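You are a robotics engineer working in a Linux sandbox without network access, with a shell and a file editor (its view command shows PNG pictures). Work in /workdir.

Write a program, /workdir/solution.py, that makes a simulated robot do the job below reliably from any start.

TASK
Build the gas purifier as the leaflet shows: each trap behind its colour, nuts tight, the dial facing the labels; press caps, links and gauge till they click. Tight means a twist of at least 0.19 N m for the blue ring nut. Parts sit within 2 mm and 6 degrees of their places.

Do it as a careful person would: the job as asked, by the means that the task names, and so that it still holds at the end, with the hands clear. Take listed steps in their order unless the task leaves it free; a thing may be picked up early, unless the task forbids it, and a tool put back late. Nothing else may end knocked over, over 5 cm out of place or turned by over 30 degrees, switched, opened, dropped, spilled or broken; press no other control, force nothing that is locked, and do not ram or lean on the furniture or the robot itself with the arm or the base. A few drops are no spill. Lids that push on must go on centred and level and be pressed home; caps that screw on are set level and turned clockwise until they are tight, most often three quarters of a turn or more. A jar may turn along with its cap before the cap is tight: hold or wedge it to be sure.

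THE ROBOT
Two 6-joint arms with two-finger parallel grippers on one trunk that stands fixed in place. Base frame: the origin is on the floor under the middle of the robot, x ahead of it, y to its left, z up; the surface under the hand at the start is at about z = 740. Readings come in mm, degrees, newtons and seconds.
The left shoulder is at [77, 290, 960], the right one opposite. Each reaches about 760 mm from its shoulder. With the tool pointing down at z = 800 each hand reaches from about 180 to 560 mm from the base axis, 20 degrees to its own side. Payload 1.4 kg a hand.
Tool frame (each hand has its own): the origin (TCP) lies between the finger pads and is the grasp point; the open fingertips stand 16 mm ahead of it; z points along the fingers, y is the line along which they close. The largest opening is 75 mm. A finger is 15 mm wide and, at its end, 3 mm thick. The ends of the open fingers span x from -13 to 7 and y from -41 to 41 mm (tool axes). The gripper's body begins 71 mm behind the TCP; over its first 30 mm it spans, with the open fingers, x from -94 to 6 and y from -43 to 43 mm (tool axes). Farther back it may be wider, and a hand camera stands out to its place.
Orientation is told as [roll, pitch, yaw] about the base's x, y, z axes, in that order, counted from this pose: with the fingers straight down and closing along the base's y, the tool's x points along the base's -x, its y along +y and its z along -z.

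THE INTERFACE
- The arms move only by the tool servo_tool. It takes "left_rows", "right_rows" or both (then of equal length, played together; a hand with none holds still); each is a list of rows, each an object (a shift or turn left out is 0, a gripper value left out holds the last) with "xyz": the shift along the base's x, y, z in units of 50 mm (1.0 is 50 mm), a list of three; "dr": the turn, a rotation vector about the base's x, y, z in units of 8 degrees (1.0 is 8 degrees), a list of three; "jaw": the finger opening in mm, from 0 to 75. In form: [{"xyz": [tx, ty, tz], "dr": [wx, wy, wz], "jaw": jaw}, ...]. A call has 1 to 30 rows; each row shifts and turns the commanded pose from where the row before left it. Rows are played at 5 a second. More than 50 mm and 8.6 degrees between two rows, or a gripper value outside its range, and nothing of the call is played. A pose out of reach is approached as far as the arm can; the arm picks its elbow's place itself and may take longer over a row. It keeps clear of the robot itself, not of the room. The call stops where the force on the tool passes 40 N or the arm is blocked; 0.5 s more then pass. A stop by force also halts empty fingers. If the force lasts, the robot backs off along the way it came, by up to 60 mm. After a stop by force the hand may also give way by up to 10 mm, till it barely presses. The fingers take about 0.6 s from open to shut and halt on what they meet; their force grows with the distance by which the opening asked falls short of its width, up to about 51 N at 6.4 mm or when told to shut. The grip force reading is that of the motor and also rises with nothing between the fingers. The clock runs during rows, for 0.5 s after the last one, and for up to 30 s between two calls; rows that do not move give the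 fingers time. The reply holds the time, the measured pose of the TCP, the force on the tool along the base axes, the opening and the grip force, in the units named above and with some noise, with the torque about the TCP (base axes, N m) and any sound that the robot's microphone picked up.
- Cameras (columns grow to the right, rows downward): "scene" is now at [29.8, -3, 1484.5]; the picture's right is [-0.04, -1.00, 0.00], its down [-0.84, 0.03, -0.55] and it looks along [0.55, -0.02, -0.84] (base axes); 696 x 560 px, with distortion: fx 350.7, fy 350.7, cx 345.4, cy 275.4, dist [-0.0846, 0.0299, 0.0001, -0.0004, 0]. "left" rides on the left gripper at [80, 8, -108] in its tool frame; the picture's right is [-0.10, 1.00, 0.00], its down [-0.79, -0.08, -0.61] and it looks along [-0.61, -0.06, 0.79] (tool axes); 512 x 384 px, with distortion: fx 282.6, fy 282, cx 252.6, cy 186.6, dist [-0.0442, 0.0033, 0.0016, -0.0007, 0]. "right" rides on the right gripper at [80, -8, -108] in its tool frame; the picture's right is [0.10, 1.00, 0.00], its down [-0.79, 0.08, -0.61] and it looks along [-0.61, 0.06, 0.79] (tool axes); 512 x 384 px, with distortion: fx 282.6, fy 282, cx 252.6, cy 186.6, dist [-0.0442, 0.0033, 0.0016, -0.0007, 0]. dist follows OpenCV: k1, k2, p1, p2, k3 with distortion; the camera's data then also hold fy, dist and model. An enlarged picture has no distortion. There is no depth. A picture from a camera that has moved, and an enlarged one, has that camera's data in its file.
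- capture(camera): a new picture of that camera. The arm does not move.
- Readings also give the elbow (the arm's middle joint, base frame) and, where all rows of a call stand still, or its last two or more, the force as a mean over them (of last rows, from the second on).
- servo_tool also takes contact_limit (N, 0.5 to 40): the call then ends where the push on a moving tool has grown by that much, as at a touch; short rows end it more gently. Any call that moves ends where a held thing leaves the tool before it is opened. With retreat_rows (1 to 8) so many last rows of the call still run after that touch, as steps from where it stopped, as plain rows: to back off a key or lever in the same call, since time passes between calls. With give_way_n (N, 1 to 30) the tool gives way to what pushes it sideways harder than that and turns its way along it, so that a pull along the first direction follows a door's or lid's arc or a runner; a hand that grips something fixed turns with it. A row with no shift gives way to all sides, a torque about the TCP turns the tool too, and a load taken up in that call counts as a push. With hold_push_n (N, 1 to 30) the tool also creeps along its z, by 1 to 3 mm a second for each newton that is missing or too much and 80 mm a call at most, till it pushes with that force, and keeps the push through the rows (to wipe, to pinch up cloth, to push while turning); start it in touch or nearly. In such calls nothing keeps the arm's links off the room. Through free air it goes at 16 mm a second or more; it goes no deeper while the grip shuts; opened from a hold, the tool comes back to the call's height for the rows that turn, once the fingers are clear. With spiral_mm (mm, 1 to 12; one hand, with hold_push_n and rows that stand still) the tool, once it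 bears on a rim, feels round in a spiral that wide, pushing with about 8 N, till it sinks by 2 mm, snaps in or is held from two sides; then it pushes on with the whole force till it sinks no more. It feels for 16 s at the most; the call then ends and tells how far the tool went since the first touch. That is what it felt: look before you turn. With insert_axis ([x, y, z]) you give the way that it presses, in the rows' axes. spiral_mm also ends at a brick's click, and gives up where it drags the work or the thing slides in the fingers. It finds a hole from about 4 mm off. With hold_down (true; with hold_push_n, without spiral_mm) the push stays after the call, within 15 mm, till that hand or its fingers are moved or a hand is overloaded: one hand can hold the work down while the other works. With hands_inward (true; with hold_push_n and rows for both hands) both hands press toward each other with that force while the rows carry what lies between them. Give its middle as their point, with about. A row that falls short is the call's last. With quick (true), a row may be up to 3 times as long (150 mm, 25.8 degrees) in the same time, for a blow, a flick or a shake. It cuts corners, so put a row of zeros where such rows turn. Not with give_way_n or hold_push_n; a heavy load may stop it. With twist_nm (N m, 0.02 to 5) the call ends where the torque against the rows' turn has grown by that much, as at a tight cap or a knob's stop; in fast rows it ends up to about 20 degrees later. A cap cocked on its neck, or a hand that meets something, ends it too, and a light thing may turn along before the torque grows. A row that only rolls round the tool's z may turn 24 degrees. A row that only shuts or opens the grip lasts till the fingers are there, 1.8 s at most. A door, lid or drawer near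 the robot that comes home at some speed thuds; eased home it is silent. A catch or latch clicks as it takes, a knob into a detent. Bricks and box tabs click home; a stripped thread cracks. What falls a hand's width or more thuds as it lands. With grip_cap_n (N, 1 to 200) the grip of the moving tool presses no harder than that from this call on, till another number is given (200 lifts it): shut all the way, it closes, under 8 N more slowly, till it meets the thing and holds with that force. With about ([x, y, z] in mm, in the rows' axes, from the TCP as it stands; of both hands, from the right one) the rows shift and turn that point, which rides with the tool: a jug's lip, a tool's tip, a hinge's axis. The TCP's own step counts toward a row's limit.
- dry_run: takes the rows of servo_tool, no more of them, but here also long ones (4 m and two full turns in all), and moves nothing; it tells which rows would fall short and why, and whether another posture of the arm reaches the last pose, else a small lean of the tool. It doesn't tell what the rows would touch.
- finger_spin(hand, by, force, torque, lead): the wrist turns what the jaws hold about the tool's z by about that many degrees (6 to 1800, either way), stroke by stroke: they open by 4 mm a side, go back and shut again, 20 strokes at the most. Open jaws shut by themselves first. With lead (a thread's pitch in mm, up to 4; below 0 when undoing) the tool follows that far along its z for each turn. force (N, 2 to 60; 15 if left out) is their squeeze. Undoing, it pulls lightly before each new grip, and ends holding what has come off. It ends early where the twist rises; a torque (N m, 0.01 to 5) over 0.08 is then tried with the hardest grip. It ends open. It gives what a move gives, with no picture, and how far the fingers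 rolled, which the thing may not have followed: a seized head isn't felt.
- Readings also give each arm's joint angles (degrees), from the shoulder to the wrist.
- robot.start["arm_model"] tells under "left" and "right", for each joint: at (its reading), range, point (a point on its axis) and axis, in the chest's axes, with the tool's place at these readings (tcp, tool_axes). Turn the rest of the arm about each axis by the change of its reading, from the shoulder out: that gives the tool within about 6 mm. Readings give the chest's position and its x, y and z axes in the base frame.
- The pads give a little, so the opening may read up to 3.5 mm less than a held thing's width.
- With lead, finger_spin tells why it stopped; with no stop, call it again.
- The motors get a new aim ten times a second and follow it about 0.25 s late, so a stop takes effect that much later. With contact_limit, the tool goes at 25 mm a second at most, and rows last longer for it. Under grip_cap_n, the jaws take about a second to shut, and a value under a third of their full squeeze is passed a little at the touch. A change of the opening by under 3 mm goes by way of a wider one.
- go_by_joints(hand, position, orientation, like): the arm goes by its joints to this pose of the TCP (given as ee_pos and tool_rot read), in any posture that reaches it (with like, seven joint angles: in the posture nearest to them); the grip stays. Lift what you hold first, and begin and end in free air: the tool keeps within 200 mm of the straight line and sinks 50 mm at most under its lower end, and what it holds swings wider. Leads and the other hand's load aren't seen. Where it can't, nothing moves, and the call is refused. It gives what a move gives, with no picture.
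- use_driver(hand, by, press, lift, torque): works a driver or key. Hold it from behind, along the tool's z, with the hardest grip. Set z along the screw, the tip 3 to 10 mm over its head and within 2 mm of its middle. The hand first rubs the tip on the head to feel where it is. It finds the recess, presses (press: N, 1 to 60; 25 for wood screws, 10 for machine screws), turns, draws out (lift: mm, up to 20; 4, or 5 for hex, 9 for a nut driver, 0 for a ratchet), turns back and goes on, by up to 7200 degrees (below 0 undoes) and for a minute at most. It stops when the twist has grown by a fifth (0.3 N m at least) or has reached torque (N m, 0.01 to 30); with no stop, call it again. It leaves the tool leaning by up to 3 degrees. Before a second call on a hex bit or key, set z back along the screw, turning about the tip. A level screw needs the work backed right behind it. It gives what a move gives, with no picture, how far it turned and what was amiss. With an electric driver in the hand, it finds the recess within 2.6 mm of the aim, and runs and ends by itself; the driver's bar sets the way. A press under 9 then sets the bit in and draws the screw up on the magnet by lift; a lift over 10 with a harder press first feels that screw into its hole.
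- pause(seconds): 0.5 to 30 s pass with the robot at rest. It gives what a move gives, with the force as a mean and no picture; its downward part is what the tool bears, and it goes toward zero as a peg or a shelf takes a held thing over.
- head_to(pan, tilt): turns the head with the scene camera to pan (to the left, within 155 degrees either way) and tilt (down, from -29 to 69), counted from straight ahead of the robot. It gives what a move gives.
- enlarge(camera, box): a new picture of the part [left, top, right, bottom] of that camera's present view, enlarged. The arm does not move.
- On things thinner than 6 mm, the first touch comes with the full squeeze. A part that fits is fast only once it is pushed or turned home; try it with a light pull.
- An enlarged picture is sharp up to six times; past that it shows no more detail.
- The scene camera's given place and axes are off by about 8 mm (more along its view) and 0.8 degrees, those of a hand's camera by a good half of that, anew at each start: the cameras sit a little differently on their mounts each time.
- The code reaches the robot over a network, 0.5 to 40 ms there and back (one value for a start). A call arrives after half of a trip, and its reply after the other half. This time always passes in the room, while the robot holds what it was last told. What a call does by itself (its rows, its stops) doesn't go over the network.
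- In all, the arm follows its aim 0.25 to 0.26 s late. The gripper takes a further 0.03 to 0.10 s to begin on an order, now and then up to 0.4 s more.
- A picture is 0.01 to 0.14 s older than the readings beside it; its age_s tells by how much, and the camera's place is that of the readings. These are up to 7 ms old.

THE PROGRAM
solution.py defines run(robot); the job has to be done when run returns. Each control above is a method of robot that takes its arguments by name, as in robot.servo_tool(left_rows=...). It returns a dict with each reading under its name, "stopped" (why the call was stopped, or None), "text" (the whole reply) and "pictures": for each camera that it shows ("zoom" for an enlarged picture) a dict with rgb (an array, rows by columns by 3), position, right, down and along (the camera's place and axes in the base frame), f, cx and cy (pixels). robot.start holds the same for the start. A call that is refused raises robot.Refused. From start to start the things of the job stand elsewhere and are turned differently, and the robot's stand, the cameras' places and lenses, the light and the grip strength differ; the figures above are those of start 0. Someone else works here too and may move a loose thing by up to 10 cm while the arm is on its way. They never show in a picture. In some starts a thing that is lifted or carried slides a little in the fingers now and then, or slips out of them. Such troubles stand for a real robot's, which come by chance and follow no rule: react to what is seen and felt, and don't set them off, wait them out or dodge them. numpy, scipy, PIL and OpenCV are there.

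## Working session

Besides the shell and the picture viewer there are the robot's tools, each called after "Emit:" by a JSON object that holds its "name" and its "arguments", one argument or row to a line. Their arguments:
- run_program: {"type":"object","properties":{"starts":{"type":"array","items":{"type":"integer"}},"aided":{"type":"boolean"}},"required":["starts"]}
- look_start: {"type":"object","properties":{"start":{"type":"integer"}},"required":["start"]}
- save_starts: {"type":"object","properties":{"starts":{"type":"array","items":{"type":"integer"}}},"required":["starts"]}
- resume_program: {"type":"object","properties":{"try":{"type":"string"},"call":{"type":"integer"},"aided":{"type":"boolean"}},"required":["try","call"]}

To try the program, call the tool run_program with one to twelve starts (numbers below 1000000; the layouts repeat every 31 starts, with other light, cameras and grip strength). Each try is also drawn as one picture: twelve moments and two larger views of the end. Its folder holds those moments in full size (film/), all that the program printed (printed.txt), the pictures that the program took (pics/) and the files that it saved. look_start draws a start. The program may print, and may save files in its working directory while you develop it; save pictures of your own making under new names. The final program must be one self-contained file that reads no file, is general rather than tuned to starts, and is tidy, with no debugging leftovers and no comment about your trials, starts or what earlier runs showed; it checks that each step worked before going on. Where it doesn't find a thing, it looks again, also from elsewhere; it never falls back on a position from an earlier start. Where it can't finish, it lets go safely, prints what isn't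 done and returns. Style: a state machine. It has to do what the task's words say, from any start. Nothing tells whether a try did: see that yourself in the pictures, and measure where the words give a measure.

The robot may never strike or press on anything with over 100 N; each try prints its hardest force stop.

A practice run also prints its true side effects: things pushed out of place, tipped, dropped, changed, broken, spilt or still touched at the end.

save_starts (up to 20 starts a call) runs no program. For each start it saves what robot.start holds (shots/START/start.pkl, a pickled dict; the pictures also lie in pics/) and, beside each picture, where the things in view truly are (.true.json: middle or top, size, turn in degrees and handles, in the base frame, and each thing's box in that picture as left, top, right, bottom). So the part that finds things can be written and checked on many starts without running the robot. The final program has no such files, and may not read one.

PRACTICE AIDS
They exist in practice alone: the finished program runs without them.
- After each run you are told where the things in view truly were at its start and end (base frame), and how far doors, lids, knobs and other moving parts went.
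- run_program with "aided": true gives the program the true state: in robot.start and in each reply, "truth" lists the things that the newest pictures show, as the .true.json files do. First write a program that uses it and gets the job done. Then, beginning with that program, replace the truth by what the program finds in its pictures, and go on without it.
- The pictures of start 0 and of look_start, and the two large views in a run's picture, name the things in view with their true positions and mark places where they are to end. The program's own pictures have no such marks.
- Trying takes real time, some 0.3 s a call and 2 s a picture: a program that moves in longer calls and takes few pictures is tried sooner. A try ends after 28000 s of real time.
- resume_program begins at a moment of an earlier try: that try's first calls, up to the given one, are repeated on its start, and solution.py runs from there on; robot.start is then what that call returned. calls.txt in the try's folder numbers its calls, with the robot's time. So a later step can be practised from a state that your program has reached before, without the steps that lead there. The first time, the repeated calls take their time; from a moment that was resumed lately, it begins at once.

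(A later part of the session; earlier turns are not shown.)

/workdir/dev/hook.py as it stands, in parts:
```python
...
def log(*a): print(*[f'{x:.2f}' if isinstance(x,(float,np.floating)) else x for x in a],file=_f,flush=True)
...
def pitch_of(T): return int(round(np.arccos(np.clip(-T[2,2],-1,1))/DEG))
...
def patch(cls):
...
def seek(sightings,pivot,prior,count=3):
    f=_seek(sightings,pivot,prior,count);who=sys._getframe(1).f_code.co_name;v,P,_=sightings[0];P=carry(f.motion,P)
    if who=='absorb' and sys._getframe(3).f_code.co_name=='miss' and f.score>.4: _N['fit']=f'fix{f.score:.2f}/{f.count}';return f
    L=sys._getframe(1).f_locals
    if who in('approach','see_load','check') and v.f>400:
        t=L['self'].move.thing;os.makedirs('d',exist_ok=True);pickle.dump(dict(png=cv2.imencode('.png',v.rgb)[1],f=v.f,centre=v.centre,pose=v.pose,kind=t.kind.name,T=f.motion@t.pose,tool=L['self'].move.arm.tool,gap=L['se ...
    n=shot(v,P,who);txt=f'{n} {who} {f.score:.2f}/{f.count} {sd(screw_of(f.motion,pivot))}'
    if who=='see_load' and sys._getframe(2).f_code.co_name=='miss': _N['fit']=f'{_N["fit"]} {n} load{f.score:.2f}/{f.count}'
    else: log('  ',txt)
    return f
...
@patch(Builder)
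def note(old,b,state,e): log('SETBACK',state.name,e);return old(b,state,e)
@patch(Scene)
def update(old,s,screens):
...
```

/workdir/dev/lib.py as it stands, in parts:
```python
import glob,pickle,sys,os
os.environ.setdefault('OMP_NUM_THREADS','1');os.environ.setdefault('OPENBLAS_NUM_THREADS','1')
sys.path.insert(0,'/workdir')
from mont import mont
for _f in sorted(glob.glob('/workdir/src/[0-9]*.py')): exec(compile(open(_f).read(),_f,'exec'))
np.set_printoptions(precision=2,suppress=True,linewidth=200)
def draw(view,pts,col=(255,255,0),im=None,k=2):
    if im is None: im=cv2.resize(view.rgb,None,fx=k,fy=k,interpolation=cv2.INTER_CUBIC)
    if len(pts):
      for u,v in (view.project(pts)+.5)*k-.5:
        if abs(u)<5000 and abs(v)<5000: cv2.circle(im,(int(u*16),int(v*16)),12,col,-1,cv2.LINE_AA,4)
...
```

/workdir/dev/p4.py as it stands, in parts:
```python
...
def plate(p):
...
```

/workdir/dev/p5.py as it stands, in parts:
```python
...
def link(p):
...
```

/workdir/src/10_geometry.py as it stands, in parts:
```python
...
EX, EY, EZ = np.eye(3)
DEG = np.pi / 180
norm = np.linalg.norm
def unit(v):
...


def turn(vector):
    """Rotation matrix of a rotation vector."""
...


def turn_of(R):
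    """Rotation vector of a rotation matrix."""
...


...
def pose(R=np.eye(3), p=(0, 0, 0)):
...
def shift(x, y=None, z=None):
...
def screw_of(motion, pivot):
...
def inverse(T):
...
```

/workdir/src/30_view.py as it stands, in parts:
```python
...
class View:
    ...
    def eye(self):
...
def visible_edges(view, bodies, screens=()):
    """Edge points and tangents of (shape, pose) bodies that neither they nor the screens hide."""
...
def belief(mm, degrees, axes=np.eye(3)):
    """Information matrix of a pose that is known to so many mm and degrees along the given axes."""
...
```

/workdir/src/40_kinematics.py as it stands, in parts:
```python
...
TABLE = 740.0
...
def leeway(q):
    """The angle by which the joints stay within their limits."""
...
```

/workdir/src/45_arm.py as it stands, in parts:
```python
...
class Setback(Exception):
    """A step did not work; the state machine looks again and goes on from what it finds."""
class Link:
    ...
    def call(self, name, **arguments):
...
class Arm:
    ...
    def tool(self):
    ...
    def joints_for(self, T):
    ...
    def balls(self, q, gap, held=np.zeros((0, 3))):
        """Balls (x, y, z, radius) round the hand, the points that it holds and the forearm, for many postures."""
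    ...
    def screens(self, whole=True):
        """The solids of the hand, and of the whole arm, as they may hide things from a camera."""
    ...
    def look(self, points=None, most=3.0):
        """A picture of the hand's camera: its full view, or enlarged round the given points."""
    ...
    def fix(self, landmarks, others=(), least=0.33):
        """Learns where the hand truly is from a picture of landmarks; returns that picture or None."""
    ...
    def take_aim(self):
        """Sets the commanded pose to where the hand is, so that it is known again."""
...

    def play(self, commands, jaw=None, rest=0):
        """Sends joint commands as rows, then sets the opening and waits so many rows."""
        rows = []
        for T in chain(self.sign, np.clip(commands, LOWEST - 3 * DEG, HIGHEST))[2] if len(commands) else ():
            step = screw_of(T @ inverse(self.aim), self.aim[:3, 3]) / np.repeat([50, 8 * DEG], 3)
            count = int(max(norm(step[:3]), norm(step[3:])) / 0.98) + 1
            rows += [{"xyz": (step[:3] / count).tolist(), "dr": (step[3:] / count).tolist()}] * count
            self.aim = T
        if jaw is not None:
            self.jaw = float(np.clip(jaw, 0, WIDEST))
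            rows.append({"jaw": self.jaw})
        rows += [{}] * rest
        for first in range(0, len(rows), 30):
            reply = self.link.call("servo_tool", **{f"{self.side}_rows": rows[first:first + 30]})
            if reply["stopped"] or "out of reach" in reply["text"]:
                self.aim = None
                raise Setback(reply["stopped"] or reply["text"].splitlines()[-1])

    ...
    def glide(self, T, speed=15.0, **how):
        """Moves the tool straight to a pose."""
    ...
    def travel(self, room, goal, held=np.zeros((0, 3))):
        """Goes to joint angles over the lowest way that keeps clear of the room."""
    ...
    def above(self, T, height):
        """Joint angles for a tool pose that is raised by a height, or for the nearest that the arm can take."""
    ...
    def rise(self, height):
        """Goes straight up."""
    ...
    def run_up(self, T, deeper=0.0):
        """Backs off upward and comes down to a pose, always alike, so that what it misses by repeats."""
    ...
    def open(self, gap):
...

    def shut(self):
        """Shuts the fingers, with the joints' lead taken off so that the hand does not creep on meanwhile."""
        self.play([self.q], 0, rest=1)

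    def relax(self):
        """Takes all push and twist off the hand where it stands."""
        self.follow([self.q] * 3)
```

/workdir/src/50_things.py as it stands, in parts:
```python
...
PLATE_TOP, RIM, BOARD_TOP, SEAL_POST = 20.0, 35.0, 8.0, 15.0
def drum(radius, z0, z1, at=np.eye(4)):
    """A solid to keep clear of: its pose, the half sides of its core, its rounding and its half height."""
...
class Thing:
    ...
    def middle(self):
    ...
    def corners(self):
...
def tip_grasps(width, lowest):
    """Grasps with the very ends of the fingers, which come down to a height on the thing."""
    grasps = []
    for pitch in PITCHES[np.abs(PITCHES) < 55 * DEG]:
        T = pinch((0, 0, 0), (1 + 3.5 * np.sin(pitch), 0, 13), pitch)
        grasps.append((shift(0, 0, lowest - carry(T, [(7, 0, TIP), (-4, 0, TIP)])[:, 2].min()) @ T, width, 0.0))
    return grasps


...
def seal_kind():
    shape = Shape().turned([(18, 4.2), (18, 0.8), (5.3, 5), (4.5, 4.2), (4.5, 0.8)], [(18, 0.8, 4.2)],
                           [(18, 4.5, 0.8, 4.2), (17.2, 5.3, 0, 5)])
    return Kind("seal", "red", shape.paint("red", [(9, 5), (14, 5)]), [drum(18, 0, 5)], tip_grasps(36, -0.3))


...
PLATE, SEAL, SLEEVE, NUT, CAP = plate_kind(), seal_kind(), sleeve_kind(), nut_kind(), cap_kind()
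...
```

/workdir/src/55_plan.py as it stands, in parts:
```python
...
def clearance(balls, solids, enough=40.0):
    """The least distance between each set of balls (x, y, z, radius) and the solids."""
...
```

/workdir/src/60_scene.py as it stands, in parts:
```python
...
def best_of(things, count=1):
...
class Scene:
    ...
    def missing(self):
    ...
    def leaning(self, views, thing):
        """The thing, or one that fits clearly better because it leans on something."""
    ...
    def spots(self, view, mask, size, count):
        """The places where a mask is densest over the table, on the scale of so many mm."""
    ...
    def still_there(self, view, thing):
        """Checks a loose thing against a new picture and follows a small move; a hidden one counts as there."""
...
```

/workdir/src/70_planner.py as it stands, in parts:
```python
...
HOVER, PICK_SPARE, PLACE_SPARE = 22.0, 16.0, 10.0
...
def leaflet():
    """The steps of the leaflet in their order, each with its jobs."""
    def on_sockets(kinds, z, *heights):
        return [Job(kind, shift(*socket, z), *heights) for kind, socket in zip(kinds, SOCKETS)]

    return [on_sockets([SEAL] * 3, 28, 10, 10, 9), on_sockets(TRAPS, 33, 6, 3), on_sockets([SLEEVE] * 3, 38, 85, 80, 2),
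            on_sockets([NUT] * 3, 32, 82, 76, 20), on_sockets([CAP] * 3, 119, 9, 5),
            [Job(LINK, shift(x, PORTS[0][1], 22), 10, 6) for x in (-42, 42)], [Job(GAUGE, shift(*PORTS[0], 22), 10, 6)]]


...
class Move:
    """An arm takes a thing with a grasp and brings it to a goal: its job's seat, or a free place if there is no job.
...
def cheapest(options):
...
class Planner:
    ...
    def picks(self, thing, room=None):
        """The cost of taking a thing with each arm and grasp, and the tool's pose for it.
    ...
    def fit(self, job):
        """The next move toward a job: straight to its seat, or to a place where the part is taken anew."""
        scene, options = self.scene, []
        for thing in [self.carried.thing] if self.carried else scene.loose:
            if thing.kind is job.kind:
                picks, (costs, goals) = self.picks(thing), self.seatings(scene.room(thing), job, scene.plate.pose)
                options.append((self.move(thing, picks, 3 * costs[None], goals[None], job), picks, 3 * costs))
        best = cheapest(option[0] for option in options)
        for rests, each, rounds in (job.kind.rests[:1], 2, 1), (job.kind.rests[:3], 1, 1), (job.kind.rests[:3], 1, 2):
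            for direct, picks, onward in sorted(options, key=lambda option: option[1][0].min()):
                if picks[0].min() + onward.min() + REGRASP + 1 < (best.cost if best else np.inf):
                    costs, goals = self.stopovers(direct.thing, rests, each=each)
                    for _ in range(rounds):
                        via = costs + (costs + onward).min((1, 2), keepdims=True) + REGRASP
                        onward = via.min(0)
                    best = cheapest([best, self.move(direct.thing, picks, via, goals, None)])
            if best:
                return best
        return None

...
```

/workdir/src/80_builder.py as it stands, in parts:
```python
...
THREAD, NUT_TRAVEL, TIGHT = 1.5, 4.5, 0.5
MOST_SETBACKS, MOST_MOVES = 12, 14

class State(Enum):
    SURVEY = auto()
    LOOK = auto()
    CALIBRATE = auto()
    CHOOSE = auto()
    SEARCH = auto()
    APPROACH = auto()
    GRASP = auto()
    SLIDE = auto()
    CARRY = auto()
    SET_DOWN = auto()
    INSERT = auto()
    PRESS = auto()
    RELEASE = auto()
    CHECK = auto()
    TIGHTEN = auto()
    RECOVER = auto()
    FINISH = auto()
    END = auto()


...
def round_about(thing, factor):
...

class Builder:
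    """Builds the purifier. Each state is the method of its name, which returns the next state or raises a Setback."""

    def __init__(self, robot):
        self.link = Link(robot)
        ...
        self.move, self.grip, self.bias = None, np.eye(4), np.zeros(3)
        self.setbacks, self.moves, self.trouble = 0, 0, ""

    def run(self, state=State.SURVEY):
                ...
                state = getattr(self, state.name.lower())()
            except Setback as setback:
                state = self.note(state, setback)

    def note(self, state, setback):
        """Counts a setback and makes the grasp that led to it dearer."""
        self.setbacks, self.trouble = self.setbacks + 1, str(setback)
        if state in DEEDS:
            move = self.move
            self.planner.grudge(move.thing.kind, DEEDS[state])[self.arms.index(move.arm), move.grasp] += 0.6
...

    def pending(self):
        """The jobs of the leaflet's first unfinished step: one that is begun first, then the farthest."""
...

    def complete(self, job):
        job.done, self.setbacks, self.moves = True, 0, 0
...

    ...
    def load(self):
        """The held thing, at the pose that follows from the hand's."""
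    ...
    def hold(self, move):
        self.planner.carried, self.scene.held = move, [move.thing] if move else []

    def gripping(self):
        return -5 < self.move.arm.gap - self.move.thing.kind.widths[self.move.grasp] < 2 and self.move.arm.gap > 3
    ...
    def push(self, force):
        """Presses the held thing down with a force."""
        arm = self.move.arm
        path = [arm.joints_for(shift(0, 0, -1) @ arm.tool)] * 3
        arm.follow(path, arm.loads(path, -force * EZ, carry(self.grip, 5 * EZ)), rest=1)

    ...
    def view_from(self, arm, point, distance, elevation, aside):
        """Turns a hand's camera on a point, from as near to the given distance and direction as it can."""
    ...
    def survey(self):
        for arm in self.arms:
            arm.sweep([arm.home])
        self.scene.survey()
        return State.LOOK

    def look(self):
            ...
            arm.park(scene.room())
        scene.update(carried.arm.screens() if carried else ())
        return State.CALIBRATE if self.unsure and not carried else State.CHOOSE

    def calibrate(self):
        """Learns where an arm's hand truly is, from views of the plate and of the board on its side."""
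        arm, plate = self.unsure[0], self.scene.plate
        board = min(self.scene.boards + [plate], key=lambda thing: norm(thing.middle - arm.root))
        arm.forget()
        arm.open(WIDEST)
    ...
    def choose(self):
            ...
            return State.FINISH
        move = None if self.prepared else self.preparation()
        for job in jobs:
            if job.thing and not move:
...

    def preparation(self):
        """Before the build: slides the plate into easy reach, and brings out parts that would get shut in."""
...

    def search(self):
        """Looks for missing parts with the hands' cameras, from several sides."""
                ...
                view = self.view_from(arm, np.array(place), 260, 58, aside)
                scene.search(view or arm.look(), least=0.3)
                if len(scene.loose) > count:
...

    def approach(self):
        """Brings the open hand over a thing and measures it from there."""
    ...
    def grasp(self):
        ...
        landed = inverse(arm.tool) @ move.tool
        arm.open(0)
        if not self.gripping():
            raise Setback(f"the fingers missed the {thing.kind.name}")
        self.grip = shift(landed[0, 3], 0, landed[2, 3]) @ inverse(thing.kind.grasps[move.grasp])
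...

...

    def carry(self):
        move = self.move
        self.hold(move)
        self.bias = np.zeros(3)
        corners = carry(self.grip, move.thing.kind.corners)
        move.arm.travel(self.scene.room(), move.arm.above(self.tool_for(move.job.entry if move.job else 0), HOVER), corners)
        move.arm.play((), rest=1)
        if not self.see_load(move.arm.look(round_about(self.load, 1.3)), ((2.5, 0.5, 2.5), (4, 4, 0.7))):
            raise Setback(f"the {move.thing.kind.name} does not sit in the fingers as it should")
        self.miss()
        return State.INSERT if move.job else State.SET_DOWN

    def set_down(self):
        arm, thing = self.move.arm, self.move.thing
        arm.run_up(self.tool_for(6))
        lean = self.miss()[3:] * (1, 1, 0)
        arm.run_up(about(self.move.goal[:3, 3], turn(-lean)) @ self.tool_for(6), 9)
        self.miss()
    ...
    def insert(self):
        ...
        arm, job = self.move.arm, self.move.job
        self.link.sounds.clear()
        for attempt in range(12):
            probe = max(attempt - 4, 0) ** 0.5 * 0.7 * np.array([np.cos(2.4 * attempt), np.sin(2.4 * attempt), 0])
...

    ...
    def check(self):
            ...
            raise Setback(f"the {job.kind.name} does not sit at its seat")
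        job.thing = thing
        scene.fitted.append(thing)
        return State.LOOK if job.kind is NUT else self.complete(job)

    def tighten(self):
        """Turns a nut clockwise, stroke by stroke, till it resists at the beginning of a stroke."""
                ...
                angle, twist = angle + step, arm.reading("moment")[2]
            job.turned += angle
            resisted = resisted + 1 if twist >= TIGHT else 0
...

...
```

```bash
cd /workdir && ./L | grep "^X"
```

```text
X 0 33.80 up -1 z -0.45 -0.06 (760.0, 9) 35.30 lift 5.66 (765.0, 9) 35.30
X 0 33.80 up 0.70 z -0.44 -0.64 (758.0, 3) 35.00 lift 4.33 (762.0, 3) 35.00
X 0 33.80 up 2.40 z -0.95 -1.06 (758.0, 1) 35.50 lift 3.71 (761.0, 1) 35.50
X 0 32 up -1 z -0.60 -0.69 (758.0, 2) 34.50 lift 6.52 (764.0, 3) 34.50
X 0 32 up 0.70 z -0.61 -0.41 (758.0, 3) 34.60 lift 5.02 (763.0, 3) 34.60
X 0 32 up 2.40 z -0.24 0.17 (758.0, 3) 34.30 lift 4.07 (762.0, 3) 34.30
X 16 33.80 up -1 z -0.30 0.11 (758.0, 3) 35.20 lift 5.09 (763.0, 3) 35.20
X Setback('stopped in row 4 (left hand): the held thing left the tool; the commanded pose is now the measured one')
X 16 33.80 up 2.40 z 0.12 0.32 (759.0, 5) 35.50 lift 4.51 (763.0, 5) 35.50
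X 16 32 up -1 z -0.51 -0.21 (758.0, 3) 34.40 lift 4.41 (762.0, 3) 34.40
X 16 32 up 0.70 z -0.60 -0.39 (760.0, 9) 34.70 lift 4.82 (764.0, 10) 34.70
X 16 32 up 2.40 z -0.41 -0.01 (758.0, 2) 34.20 lift 4.51 (762.0, 2) 34.20
X 31 33.80 up -1 z -0.15 0.05 (759.0, 4) 34.80 lift 5.98 (764.0, 4) 34.80
X 31 33.80 up 0.70 z -0.56 -0.27 (758.0, 2) 35.40 lift 5.86 (764.0, 2) 35.40
X 31 33.80 up 2.40 z -0.60 -0.31 (758.0, 0) 34.20 lift 5.65 (763.0, 0) 34.20
X Setback('the seal is not where it was')
X 32 32 up 0.70 z -1.09 -0.79 (759.0, 5) 34.80 lift 5.64 (764.0, 6) 34.80
X Setback('the seal is not where it was')
X 15 33.80 up -1 z -0.14 -0.04 (759.0, 4) 35.20 lift 4.37 (763.0, 4) 35.20
X 15 33.80 up 0.70 z -0.20 0.03 (759.0, 30) 34.10 lift 6.36 (758.0, 27) 34.10
X 15 33.80 up 2.40 z -0.76 -0.47 (759.0, 5) 34.80 lift 4.38 (763.0, 6) 34.80
X 15 32 up -1 z -1.67 -1.14 (760.0, 34) 31.80 lift 4.80 (764.0, 34) 31.80
X 15 32 up 0.70 z 0.08 0.68 (758.0, 3) 34.40 lift 4.29 (762.0, 3) 34.40
X 15 32 up 2.40 z -0.28 0.12 (757.0, 0) 34.20 lift 5.96 (763.0, 0) 34.20
```

```bash
cd /workdir && cat > /tmp/x.py <<'E'
def run(robot):
    cv2.setNumThreads(1);b=Builder(robot);globals()['STOP']=lambda b:True;b.run();sc=b.scene;arm=b.arms[0]
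    seals=sorted([t for t in sc.loose if t.kind is SEAL],key=lambda t:t.middle[1]);home=[t.middle for t in seals]
    i=0
    for g in (4,6,8,3):
      for caps,up in product(((3,15,200),(7,200),(12,)),(0,2)):
       try:
        i+=1;t=seals[i%3];c,tools=b.planner.picks(t)
        if not c[0,g]<np.inf: log('X no',g);continue
        T=tools[0,g].copy();T[2,3]=(t.pose@SEAL.grasps[g])[2,3]+up
        b.move=m=Move(0,arm,t,g,T,None,None);b.approach()
        def tr():
            x=min([x for x in b.link.readings['truth'] if 'seal' in x['name']],key=lambda x:norm(x['centre']-t.middle));return int(x['centre'][2]),x['tilt'],arm.gap
        arm.glide(m.tool,10,rest=1);arm.play([arm.q]);d=arm.tool[:3,3]-m.tool[:3,3];a=[]
        for cap in caps:
            b.link.call('servo_tool',left_rows=[{'jaw':0},{},{}],grip_cap_n=cap);a.append(tr())
        arm.rise(6);arm.play((),rest=8)
        log('X',pitch_of(T),caps,'up',up,d,*a,'lift',arm.tool[2,3]-m.tool[2,3]-d[2],tr())
        arm.glide(shift(*(home[i%3]-t.middle)[:2],d[2]+1)@m.tool,5,rest=1);arm.open(52);arm.rise(30)
       except Exception as e: log('X',repr(e)[:80]);sc.loose+=[t]*(t not in sc.loose)
E
./mk "$(cat /tmp/x.py)"
```

```text
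(no output)
```

Emit:
{"name": "run_program", "arguments": {
  "starts": [39],
  "aided": true
}}

```text
start 39: the program ran to its end; ended at 458 s after 372 calls; force stops 0; side effects: none; picture: runs/033_start39/film.png
truly, at the start (base frame, mm): purifier plate middle [541.0, 41.0, 763.0], turned -90.0 degrees; seal disc middle [453.0, 431.0, 757.0], turned -90.0 degrees; orange moisture trap middle [533.0, 279.0, 793.0], turned -90.0 degrees; clear guard sleeve middle [373.0, 493.0, 785.0], turned -167.0 degrees; seal disc middle [453.0, 355.0, 757.0], turned -90.0 degrees; green oxygen trap middle [519.0, 436.0, 793.0], turned -180.0 degrees; clear guard sleeve middle [613.0, 355.0, 793.0], turned -90.0 degrees; seal disc middle [453.0, 279.0, 757.0], turned -90.0 degrees; black hydrocarbon trap middle [533.0, 363.0, 793.0], turned -27.0 degrees; clear guard sleeve middle [412.0, -31.0, 785.0], turned -165.0 degrees; blue ring nut middle [457.0, -179.0, 757.0], turned -90.0 degrees; sleeve cap middle [400.0, 81.0, 747.0], turned -132.0 degrees; blue ring nut middle [457.0, -255.0, 757.0], turned -90.0 degrees; sleeve cap middle [572.0, -201.0, 755.0], turned -42.0 degrees; blue ring nut middle [457.0, -331.0, 757.0], turned -90.0 degrees; sleeve cap middle [663.0, -144.0, 751.0], turned -159.0 degrees
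truly, at the end (base frame, mm): purifier plate middle [541.0, 41.0, 763.0], turned -90.0 degrees; seal disc middle [455.0, 433.0, 757.0], turned -95.0 degrees; orange moisture trap middle [533.0, 279.0, 793.0], turned -90.0 degrees; clear guard sleeve middle [373.0, 493.0, 785.0], turned -167.0 degrees; seal disc middle [454.0, 356.0, 757.0], turned -95.0 degrees; green oxygen trap middle [519.0, 436.0, 793.0], turned -180.0 degrees; clear guard sleeve middle [613.0, 355.0, 793.0], turned -90.0 degrees; seal disc middle [454.0, 279.0, 757.0], turned -97.0 degrees; black hydrocarbon trap middle [533.0, 363.0, 793.0], turned -27.0 degrees; clear guard sleeve middle [412.0, -31.0, 785.0], turned -165.0 degrees; blue ring nut middle [457.0, -179.0, 757.0], turned -90.0 degrees; sleeve cap middle [400.0, 81.0, 747.0], turned -132.0 degrees; blue ring nut middle [457.0, -255.0, 757.0], turned -90.0 degrees; sleeve cap middle [572.0, -201.0, 755.0], turned -42.0 degrees; blue ring nut middle [457.0, -331.0, 757.0], turned -90.0 degrees; sleeve cap middle [663.0, -144.0, 751.0], turned -159.0 degrees
```

```bash
cd /workdir && ./L | grep "^X"
```

```text
X 0 (3, 15, 200) up 0 [-0.8 -0.2 -0.6] (758, 1, 35.5) (758, 1, 35.1) (758, 1, 34.6) lift 5.19 (763, 1, 34.6)
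X no 4
X 0 (7, 200) up 0 [-0.9 0.2 0.] (758, 3, 35.2) (758, 3, 34.2) lift 4.30 (762, 2, 34.2)
X 0 (7, 200) up 2 [-0.5 0.5 -0.1] (757, 0, 35.6) (757, 0, 34.9) lift 5.99 (764, 0, 34.9)
X no 4
X 0 (12,) up 2 [-0.7 -0.6 -0.1] (757, 0, 34.4) lift 3.86 (761, 1, 34.4)
X 16 (3, 15, 200) up 0 [-0.1 -1.3 -0.1] (758, 2, 35.6) (758, 2, 35.0) (758, 2, 34.7) lift 3.73 (761, 2, 34.7)
X 16 (3, 15, 200) up 2 [-0.7 0. -0.1] (758, 1, 34.3) (758, 1, 34.0) (758, 1, 33.8) lift 5.08 (763, 1, 33.8)
X 16 (7, 200) up 0 [0.4 -0.1 0.] (758, 1, 34.7) (758, 1, 34.0) lift 3.30 (761, 2, 34.0)
X 16 (7, 200) up 2 [0.2 -2. -0.3] (758, 1, 35.7) (758, 1, 34.9) lift 4.21 (762, 1, 34.9)
X 16 (12,) up 0 [0.4 -0.7 -0.3] (758, 2, 34.5) lift 3.71 (761, 2, 34.5)
X 16 (12,) up 2 [0.4 -1.8 0.6] (758, 2, 33.9) lift 5.18 (763, 2, 33.9)
X 31 (3, 15, 200) up 0 [-1. -1.2 -1.4] (758, 1, 35.1) (758, 1, 34.6) (758, 1, 34.4) lift 4.68 (762, 1, 34.4)
X 31 (3, 15, 200) up 2 [-0.6 -1. -0.4] (758, 1, 35.1) (758, 1, 35.1) (758, 1, 34.7) lift 5.20 (763, 1, 34.7)
X 31 (7, 200) up 0 [-0.2 -1.2 -0.2] (758, 1, 35.3) (758, 1, 34.6) lift 5.54 (763, 1, 34.6)
X 31 (7, 200) up 2 [-0.5 -0.6 -0.2] (758, 0, 34.3) (758, 0, 34.0) lift 6.35 (764, 1, 34.0)
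X 31 (12,) up 0 [-1.2 -1.2 0.3] (758, 2, 35.2) lift 5.35 (763, 2, 35.2)
X 31 (12,) up 2 [-0.9 -0.8 -0.6] (758, 0, 35.1) lift 6.43 (763, 1, 35.1)
X 15 (3, 15, 200) up 0 [-0.7 -0.2 -0.9] (758, 0, 35.6) (758, 0, 34.8) (758, 0, 34.3) lift 6.06 (763, 0, 34.3)
X 15 (3, 15, 200) up 2 [-0. -0.4 -1.1] (759, 4, 35.4) (759, 4, 35.1) (759, 4, 34.7) lift 3.88 (762, 4, 34.7)
X 15 (7, 200) up 0 [0.7 0.4 0.7] (759, 8, 34.8) (759, 8, 34.5) lift 5.67 (764, 8, 34.5)
X 15 (7, 200) up 2 [-1.3 -1.1 -1.5] (759, 6, 35.1) (759, 6, 34.4) lift 4.55 (763, 6, 34.4)
X 15 (12,) up 0 [-1. -2.1 -1.] (758, 2, 34.9) lift 3.88 (762, 3, 34.9)
X 15 (12,) up 2 [-0.2 -0.5 -0.8] (758, 1, 34.9) lift 5.68 (763, 1, 34.9)
```

```bash
cd /workdir && python3 - <<'E'
def sub(p,*pairs):
    s=open(p).read()
    for a,b in zip(pairs[::2],pairs[1::2]):
        assert s.count(a)==1,(p,a,s.count(a));s=s.replace(a,b)
    open(p,'w').write(s)
open('dev/ed.py','w').write('''import glob
def sub(p,*pairs):
    p=glob.glob(f'/workdir/src/{p}*')[0] if isinstance(p,int) else p
    s=open(p).read()
    for a,b in zip(pairs[::2],pairs[1::2]):
        if '...8<...' in a:
            x,y=a.split('...8<...');assert s.count(x)==1,(p,x,s.count(x));i=s.index(x);j=s.index(y,i+len(x));s=s[:i]+b+s[j:];continue
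        assert s.count(a)==1,(p,a,s.count(a));s=s.replace(a,b)
    open(p,'w').write(s)
''')
E
PYTHONPATH=dev python3 - <<'E'
from ed import sub
sub(45,'def play(self, commands, jaw=None, rest=0):','def play(self, commands, jaw=None, rest=0, **options):',
'rows[first:first + 30]})','rows[first:first + 30]}, **options)',
'    def shut(self):...8<...    def relax','''    def shut(self):
        """Shuts the fingers softly, then hard; the joints' lead is taken off first, lest the hand creep on."""
        self.play([self.q], 0, rest=2, grip_cap_n=10)
        self.play((), 0, rest=1, grip_cap_n=200)

    def lower(self):
        """Goes down till the hand or its load touches something."""
        self.aim = None
        self.link.call("servo_tool", **{f"{self.side}_rows": [{"xyz": [0, 0, -0.2]}] * 30}, contact_limit=6)

''')
sub(50,'''@ T, width, 0.0))
    return grasps''','''@ T, width, 0.5 * (pitch < 0)))
    return grasps''',
'''[drum(18, 0, 5)], tip_grasps(36, -0.3))''','''[drum(18, 0, 5)], tip_grasps(36, 1.7),
                rests=[(EY, 90)])''')
sub(70,'28, 10, 10, 9)','28, 10, 8.7, 8.7)',
'''        best = cheapest(option[0] for option in options)
''','''        best = cheapest(option[0] for option in options if not self.carried or self.carried.job)
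''')
sub(80,'MOST_SETBACKS, MOST_MOVES = 12, 14','MOST_SETBACKS, MOST_MOVES, MOST_DABS = 12, 14, 20',
'    SEARCH = auto()\n','    INSPECT = auto()\n    SEARCH = auto()\n',
'''class Builder:''','''class Hunch:
    """Where an opening may lie round its measured place; the doubt is greatest along the camera's line of sight."""
    REACH, STEP = 4.5, 0.25

    def __init__(self, sight):
        ticks = np.arange(-self.REACH, self.REACH + 0.01, self.STEP)
        self.spots = np.stack(np.meshgrid(ticks, ticks), -1)
        spread = 0.75 ** 2 * np.eye(2) + 1.8 ** 2 * np.outer(sight[:2], sight[:2])
        self.chance = np.exp(-0.5 * np.sum(self.spots @ np.linalg.inv(spread) * self.spots, -1))

    def rule_out(self, spot):
        self.chance *= 1 - 0.8 * np.exp(-np.sum((self.spots - spot) ** 2, -1))

    def best(self):
        return self.spots.reshape(-1, 2)[cv2.GaussianBlur(self.chance, (0, 0), 0.8 / self.STEP).argmax()]


class Builder:''',
'''        self.setbacks, self.moves, self.trouble = 0, 0, ""''','''        self.setbacks, self.moves, self.trouble, self.inspected = 0, 0, "", True''',
'except Setback as setback:\n                state','except (Setback, ValueError, IndexError, cv2.error) as setback:\n                state',
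'''        self.setbacks, self.trouble = self.setbacks + 1, str(setback)
''','''        self.setbacks, self.trouble = self.setbacks + 1, str(setback)
        self.inspected = state is State.INSPECT
''',
'''    def complete(self, job):''','''    def accept(self, job, thing):
        """Counts a part as sitting at its seat."""
        job.thing = thing
        self.scene.fitted.append(thing)
        return State.LOOK if job.kind is NUT else self.complete(job)

    def complete(self, job):''',
'    def see_load(self, view, prior):...8<...    def push(','''    def clicked(self):
        return any("snap" in sound or "click" in sound for sound in self.link.sounds)

    def see_load(self, mm, degrees):
        """Measures how the held thing sits in the fingers, where it may have shifted and turned by so much."""
        if not self.gripping():
            raise Setback(f"the {self.load.kind.name} has slipped")
        tool, view = self.move.arm.tool, self.move.arm.look(round_about(self.load, 1.25 + max(mm) / 25))
        edges = visible_edges(view, [self.load.body], self.scene.screens(view, self.load))
        fit = seek([(view, *edges)], carry(tool, 9 * EZ), belief(mm, degrees, tool[:3, :3]))
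        if fit.score > 0.25:
            self.grip = inverse(tool) @ fit.motion @ tool @ self.grip
        return fit.score

    def miss(self):
        """By how much the held thing is off its goal, as the hand's camera sees it: a shift and a turn."""
        scene, job = self.scene, self.move.job
        self.see_load((1.5, 0.3, 1.5), (1, 1.5, 0.3))
        landmarks = scene.landmarks(*scene.loose, *scene.boards) if job else scene.landmarks()
        if not self.move.arm.fix(landmarks, [self.load.body]) and job:
            raise Setback("the plate is not where it was")
        return screw_of(self.load.pose @ inverse(self.move.goal), self.move.goal[:3, 3])

    def tool_for(self, height):
        """The tool's pose that brings the held thing to a height above its goal, as straight as the joints allow."""
        arm, goal = self.move.arm, shift(self.bias + height * EZ) @ self.move.goal
        askew = turn_of((self.move.thing.kind.grasps[self.move.grasp] @ self.grip)[:3, :3])
        for share in np.linspace(0, 1, 6):
            left = np.r_[share * askew[:2], askew[2] * (1 if self.move.thing.kind.round else share)]
            T = goal @ pose(turn(left)) @ inverse(self.grip)
            if leeway(arm.joints_for(T)) > DEG:
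                break
        return T

''',
'''        scene.update(carried.arm.screens() if carried else ())
''','''        scene.update(carried.arm.screens() if carried else ())
        for tower in zip(*self.steps[1:4]):
            if tower[0].done and not tower[-1].done and not scene.still_there(scene.view, copy(tower[0].thing)):
                for job in tower:
                    scene.fitted = [thing for thing in scene.fitted if thing is not job.thing]
                    job.thing, job.done, job.turned = None, False, 0.0
                raise Setback(f"the {tower[0].kind.name} has left its socket")
''',
'''        move = None if self.prepared else self.preparation()
''','''        if not self.inspected and any(job.kind in self.scene.missing() for job in jobs):
            return State.INSPECT
        move = None if self.prepared else self.preparation()
''',
'''    def search(self):''','''    def inspect(self):
        """Looks whether a lost part has landed at or on one of its seats."""
        scene, self.inspected = self.scene, True
        for job in self.pending():
            if job.kind in scene.missing() and not job.thing:
                seated = Thing(job.kind, scene.plate.pose @ job.seat)
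                arm = min(self.arms, key=lambda arm: norm(arm.root - scene.plate.middle))
                self.view_from(arm, seated.middle + job.entry / 2 * EZ, 230, 55, 0)
                perched = Thing(job.kind, shift(0, 0, job.entry) @ seated.pose)
                view = arm.look(np.vstack([round_about(seated, 1.8), round_about(perched, 1.8)]))
                thing = best_of([scene.leaning([scene.view, view], copy(guess)) for guess in (seated, perched)])[0]
                if thing.merit > 0.27:
                    if norm(thing.middle - seated.middle) < 4 and thing.pose[2, 2] > np.cos(6 * DEG) and not job.clicks:
                        return self.accept(job, seated)
                    thing.examined = True
                    scene.loose.append(thing)
        return State.LOOK

    def search(self):''',
'scene.search(view or arm.look(), least=0.3)','scene.search(view or arm.look())',
'''        arm.open(0)
        if not self.gripping():
            raise Setback(f"the fingers missed''','''        arm.shut()
        if not self.gripping():
            raise Setback(f"the fingers missed''',
'    def carry(self):...8<...    def set_down','''    def carry(self):
        """Brings the held thing over its goal; one that sits badly in the fingers has to be taken anew."""
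        move, room = self.move, self.scene.room()
        arm, job, self.bias = move.arm, move.job, np.zeros(3)
        self.hold(move)
        arm.travel(room, arm.above(self.tool_for(job.entry if job else 0), HOVER), carry(self.grip, move.thing.kind.corners))
        arm.play((), rest=1)
        seen = self.see_load((2.5, 0.5, 2.5), (4, 4, 1.5)) > 0.45 or self.see_load((5, 0.5, 6), (4, 15, 3)) > 0.25
        self.miss()
        if job:
            q = arm.joints_for(self.tool_for(job.release))
            if not seen or clearance(arm.balls(q, arm.gap), room.solids) < (0.5 if job.kind is SEAL else -2):
                move.job = None
                raise Setback(f"the {job.kind.name} sits badly in the fingers")
        return State.INSERT if job else State.SET_DOWN

''',
'        self.link.sounds.clear()\n        for attempt...8<...    def release','''        hunch = Hunch(unit(self.load.middle - (arm.tool @ arm.mount)[:3, 3]))
        arm.run_up(self.tool_for(job.entry + 4))
        self.bias -= 0.7 * np.clip(self.miss()[:3] - (job.entry + 4) * EZ, -4, 4)
        for _ in range(MOST_DABS):
            aim = hunch.best()
            arm.run_up(shift(*aim, 0) @ self.tool_for(job.entry + 4), 7 + job.entry - job.caught)
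            if job.clicks and self.clicked():
                return State.RELEASE
            miss = self.miss()
            if miss[2] < job.caught and norm(miss[:2]) < 3.5:
                break
            hunch.rule_out(miss[:2])
            self.bias[:2] -= 0.5 * np.clip(miss[:2] - aim, -4, 4)
        else:
            raise Setback(f"the {job.kind.name} does not go in")
        if job.caught - job.release > 8:
            arm.glide(self.tool_for(job.release), 6, rest=1)
        return State.PRESS if job.clicks else State.RELEASE

    def press(self):
        for force in (3, 5, 7, 9, 12, 15, 18, 20):
            self.push(force)
            if self.clicked():
                return State.RELEASE
        raise Setback(f"the {self.move.job.kind.name} does not click")

''',
'''        job.thing = thing
        scene.fitted.append(thing)
        return State.LOOK if job.kind is NUT else self.complete(job)

    def tighten''','''        return self.accept(job, thing)

    def tighten''',
'''        self.planner.carried, self.scene.held = move, [move.thing] if move else []
''','''        self.planner.carried, self.scene.held = move, [move.thing] if move else []
        self.link.sounds.clear()
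''',
'job.turned += angle','job.turned += max(angle - 5 * DEG, DEG)',
'''        for arm in self.arms:
            if norm(arm.q - arm.home) > 8 * DEG:
                arm.take_aim()''','''        if self.planner.carried and self.move.job and self.move.job.clicks and self.clicked():
            return State.RELEASE
        for arm in self.arms:
            if norm(arm.q - arm.home) > 8 * DEG:
                arm.take_aim()''',
'''                arm = self.move.arm
                arm.glide(shift(0, 0, TABLE + BOARD_TOP - self.load.corners[:, 2].min()) @ arm.tool, 8)
''','''                self.move.arm.lower()
''')
sub('/workdir/dev/hook.py',"""_N['fit']=f'fix{f.score:.2f}/{f.count}';return f""","""_N['fit']+=f' fix{f.score:.2f}/{f.count}';return f""",
"""_N['fit']=f'{_N["fit"]} {n} load{f.score:.2f}/{f.count}'""","""_N['fit']=f'{n} {f.score:.2f}/{f.count}'""",
"""def note(old,b,state,e): log('SETBACK',state.name,e);""","""def press(old,b):
    r=old(b)
    if 'truth' in b.link.readings: d=b.miss();a=b.move.arm;log('   HOME',b.load.kind.name,a.side,b.move.grasp,d[:3]@(a.tool@a.mount)[:3,:3])
    return r
@patch(Builder)
def note(old,b,state,e): log('SETBACK',state.name,str(e)[:75] if isinstance(e,Setback) else 'CRASH '+traceback.format_exc()[-700:]);""",
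"if who in('approach','see_load','check') and v.f>400:","if who in('approach','see_load','check') and v.f>400 and _N['state'] not in('insert','set_down'):")
E
./mk 'STOP=lambda b:b.setbacks>5'
cat > S <<'E'
#!/bin/sh
# S run: one summary per start
for d in /workdir/runs/$1_*; do s=${d##*/}; echo "== $s $(( ${s##*start} % 31 )) $(grep -v '^ *$' $d/printed.txt | tail -1 | cut -c1-200) moves $(grep -c ^MOVE $d/log.txt) dabs $(awk '/^INSERT/{f=1;n=-1;next} /^[A-Z]/{if(f)printf "%d ",n;f=0} /miss/{n++}' $d/log.txt)"; /workdir/L $s | awk '/^MOVE/{m=$2" "$3} /^[A-Z]* c[0-9]/{c=$2} /SETBACK|CRASH|Error|! force|heard/&&!/snap/{print " ",c,m,":",$0}' | cut -c1-150 | sed 's/SETBACK //;s/stopped in row//' | head -${2:-12}; done
E
chmod +x S
```

```text
(no output)
```

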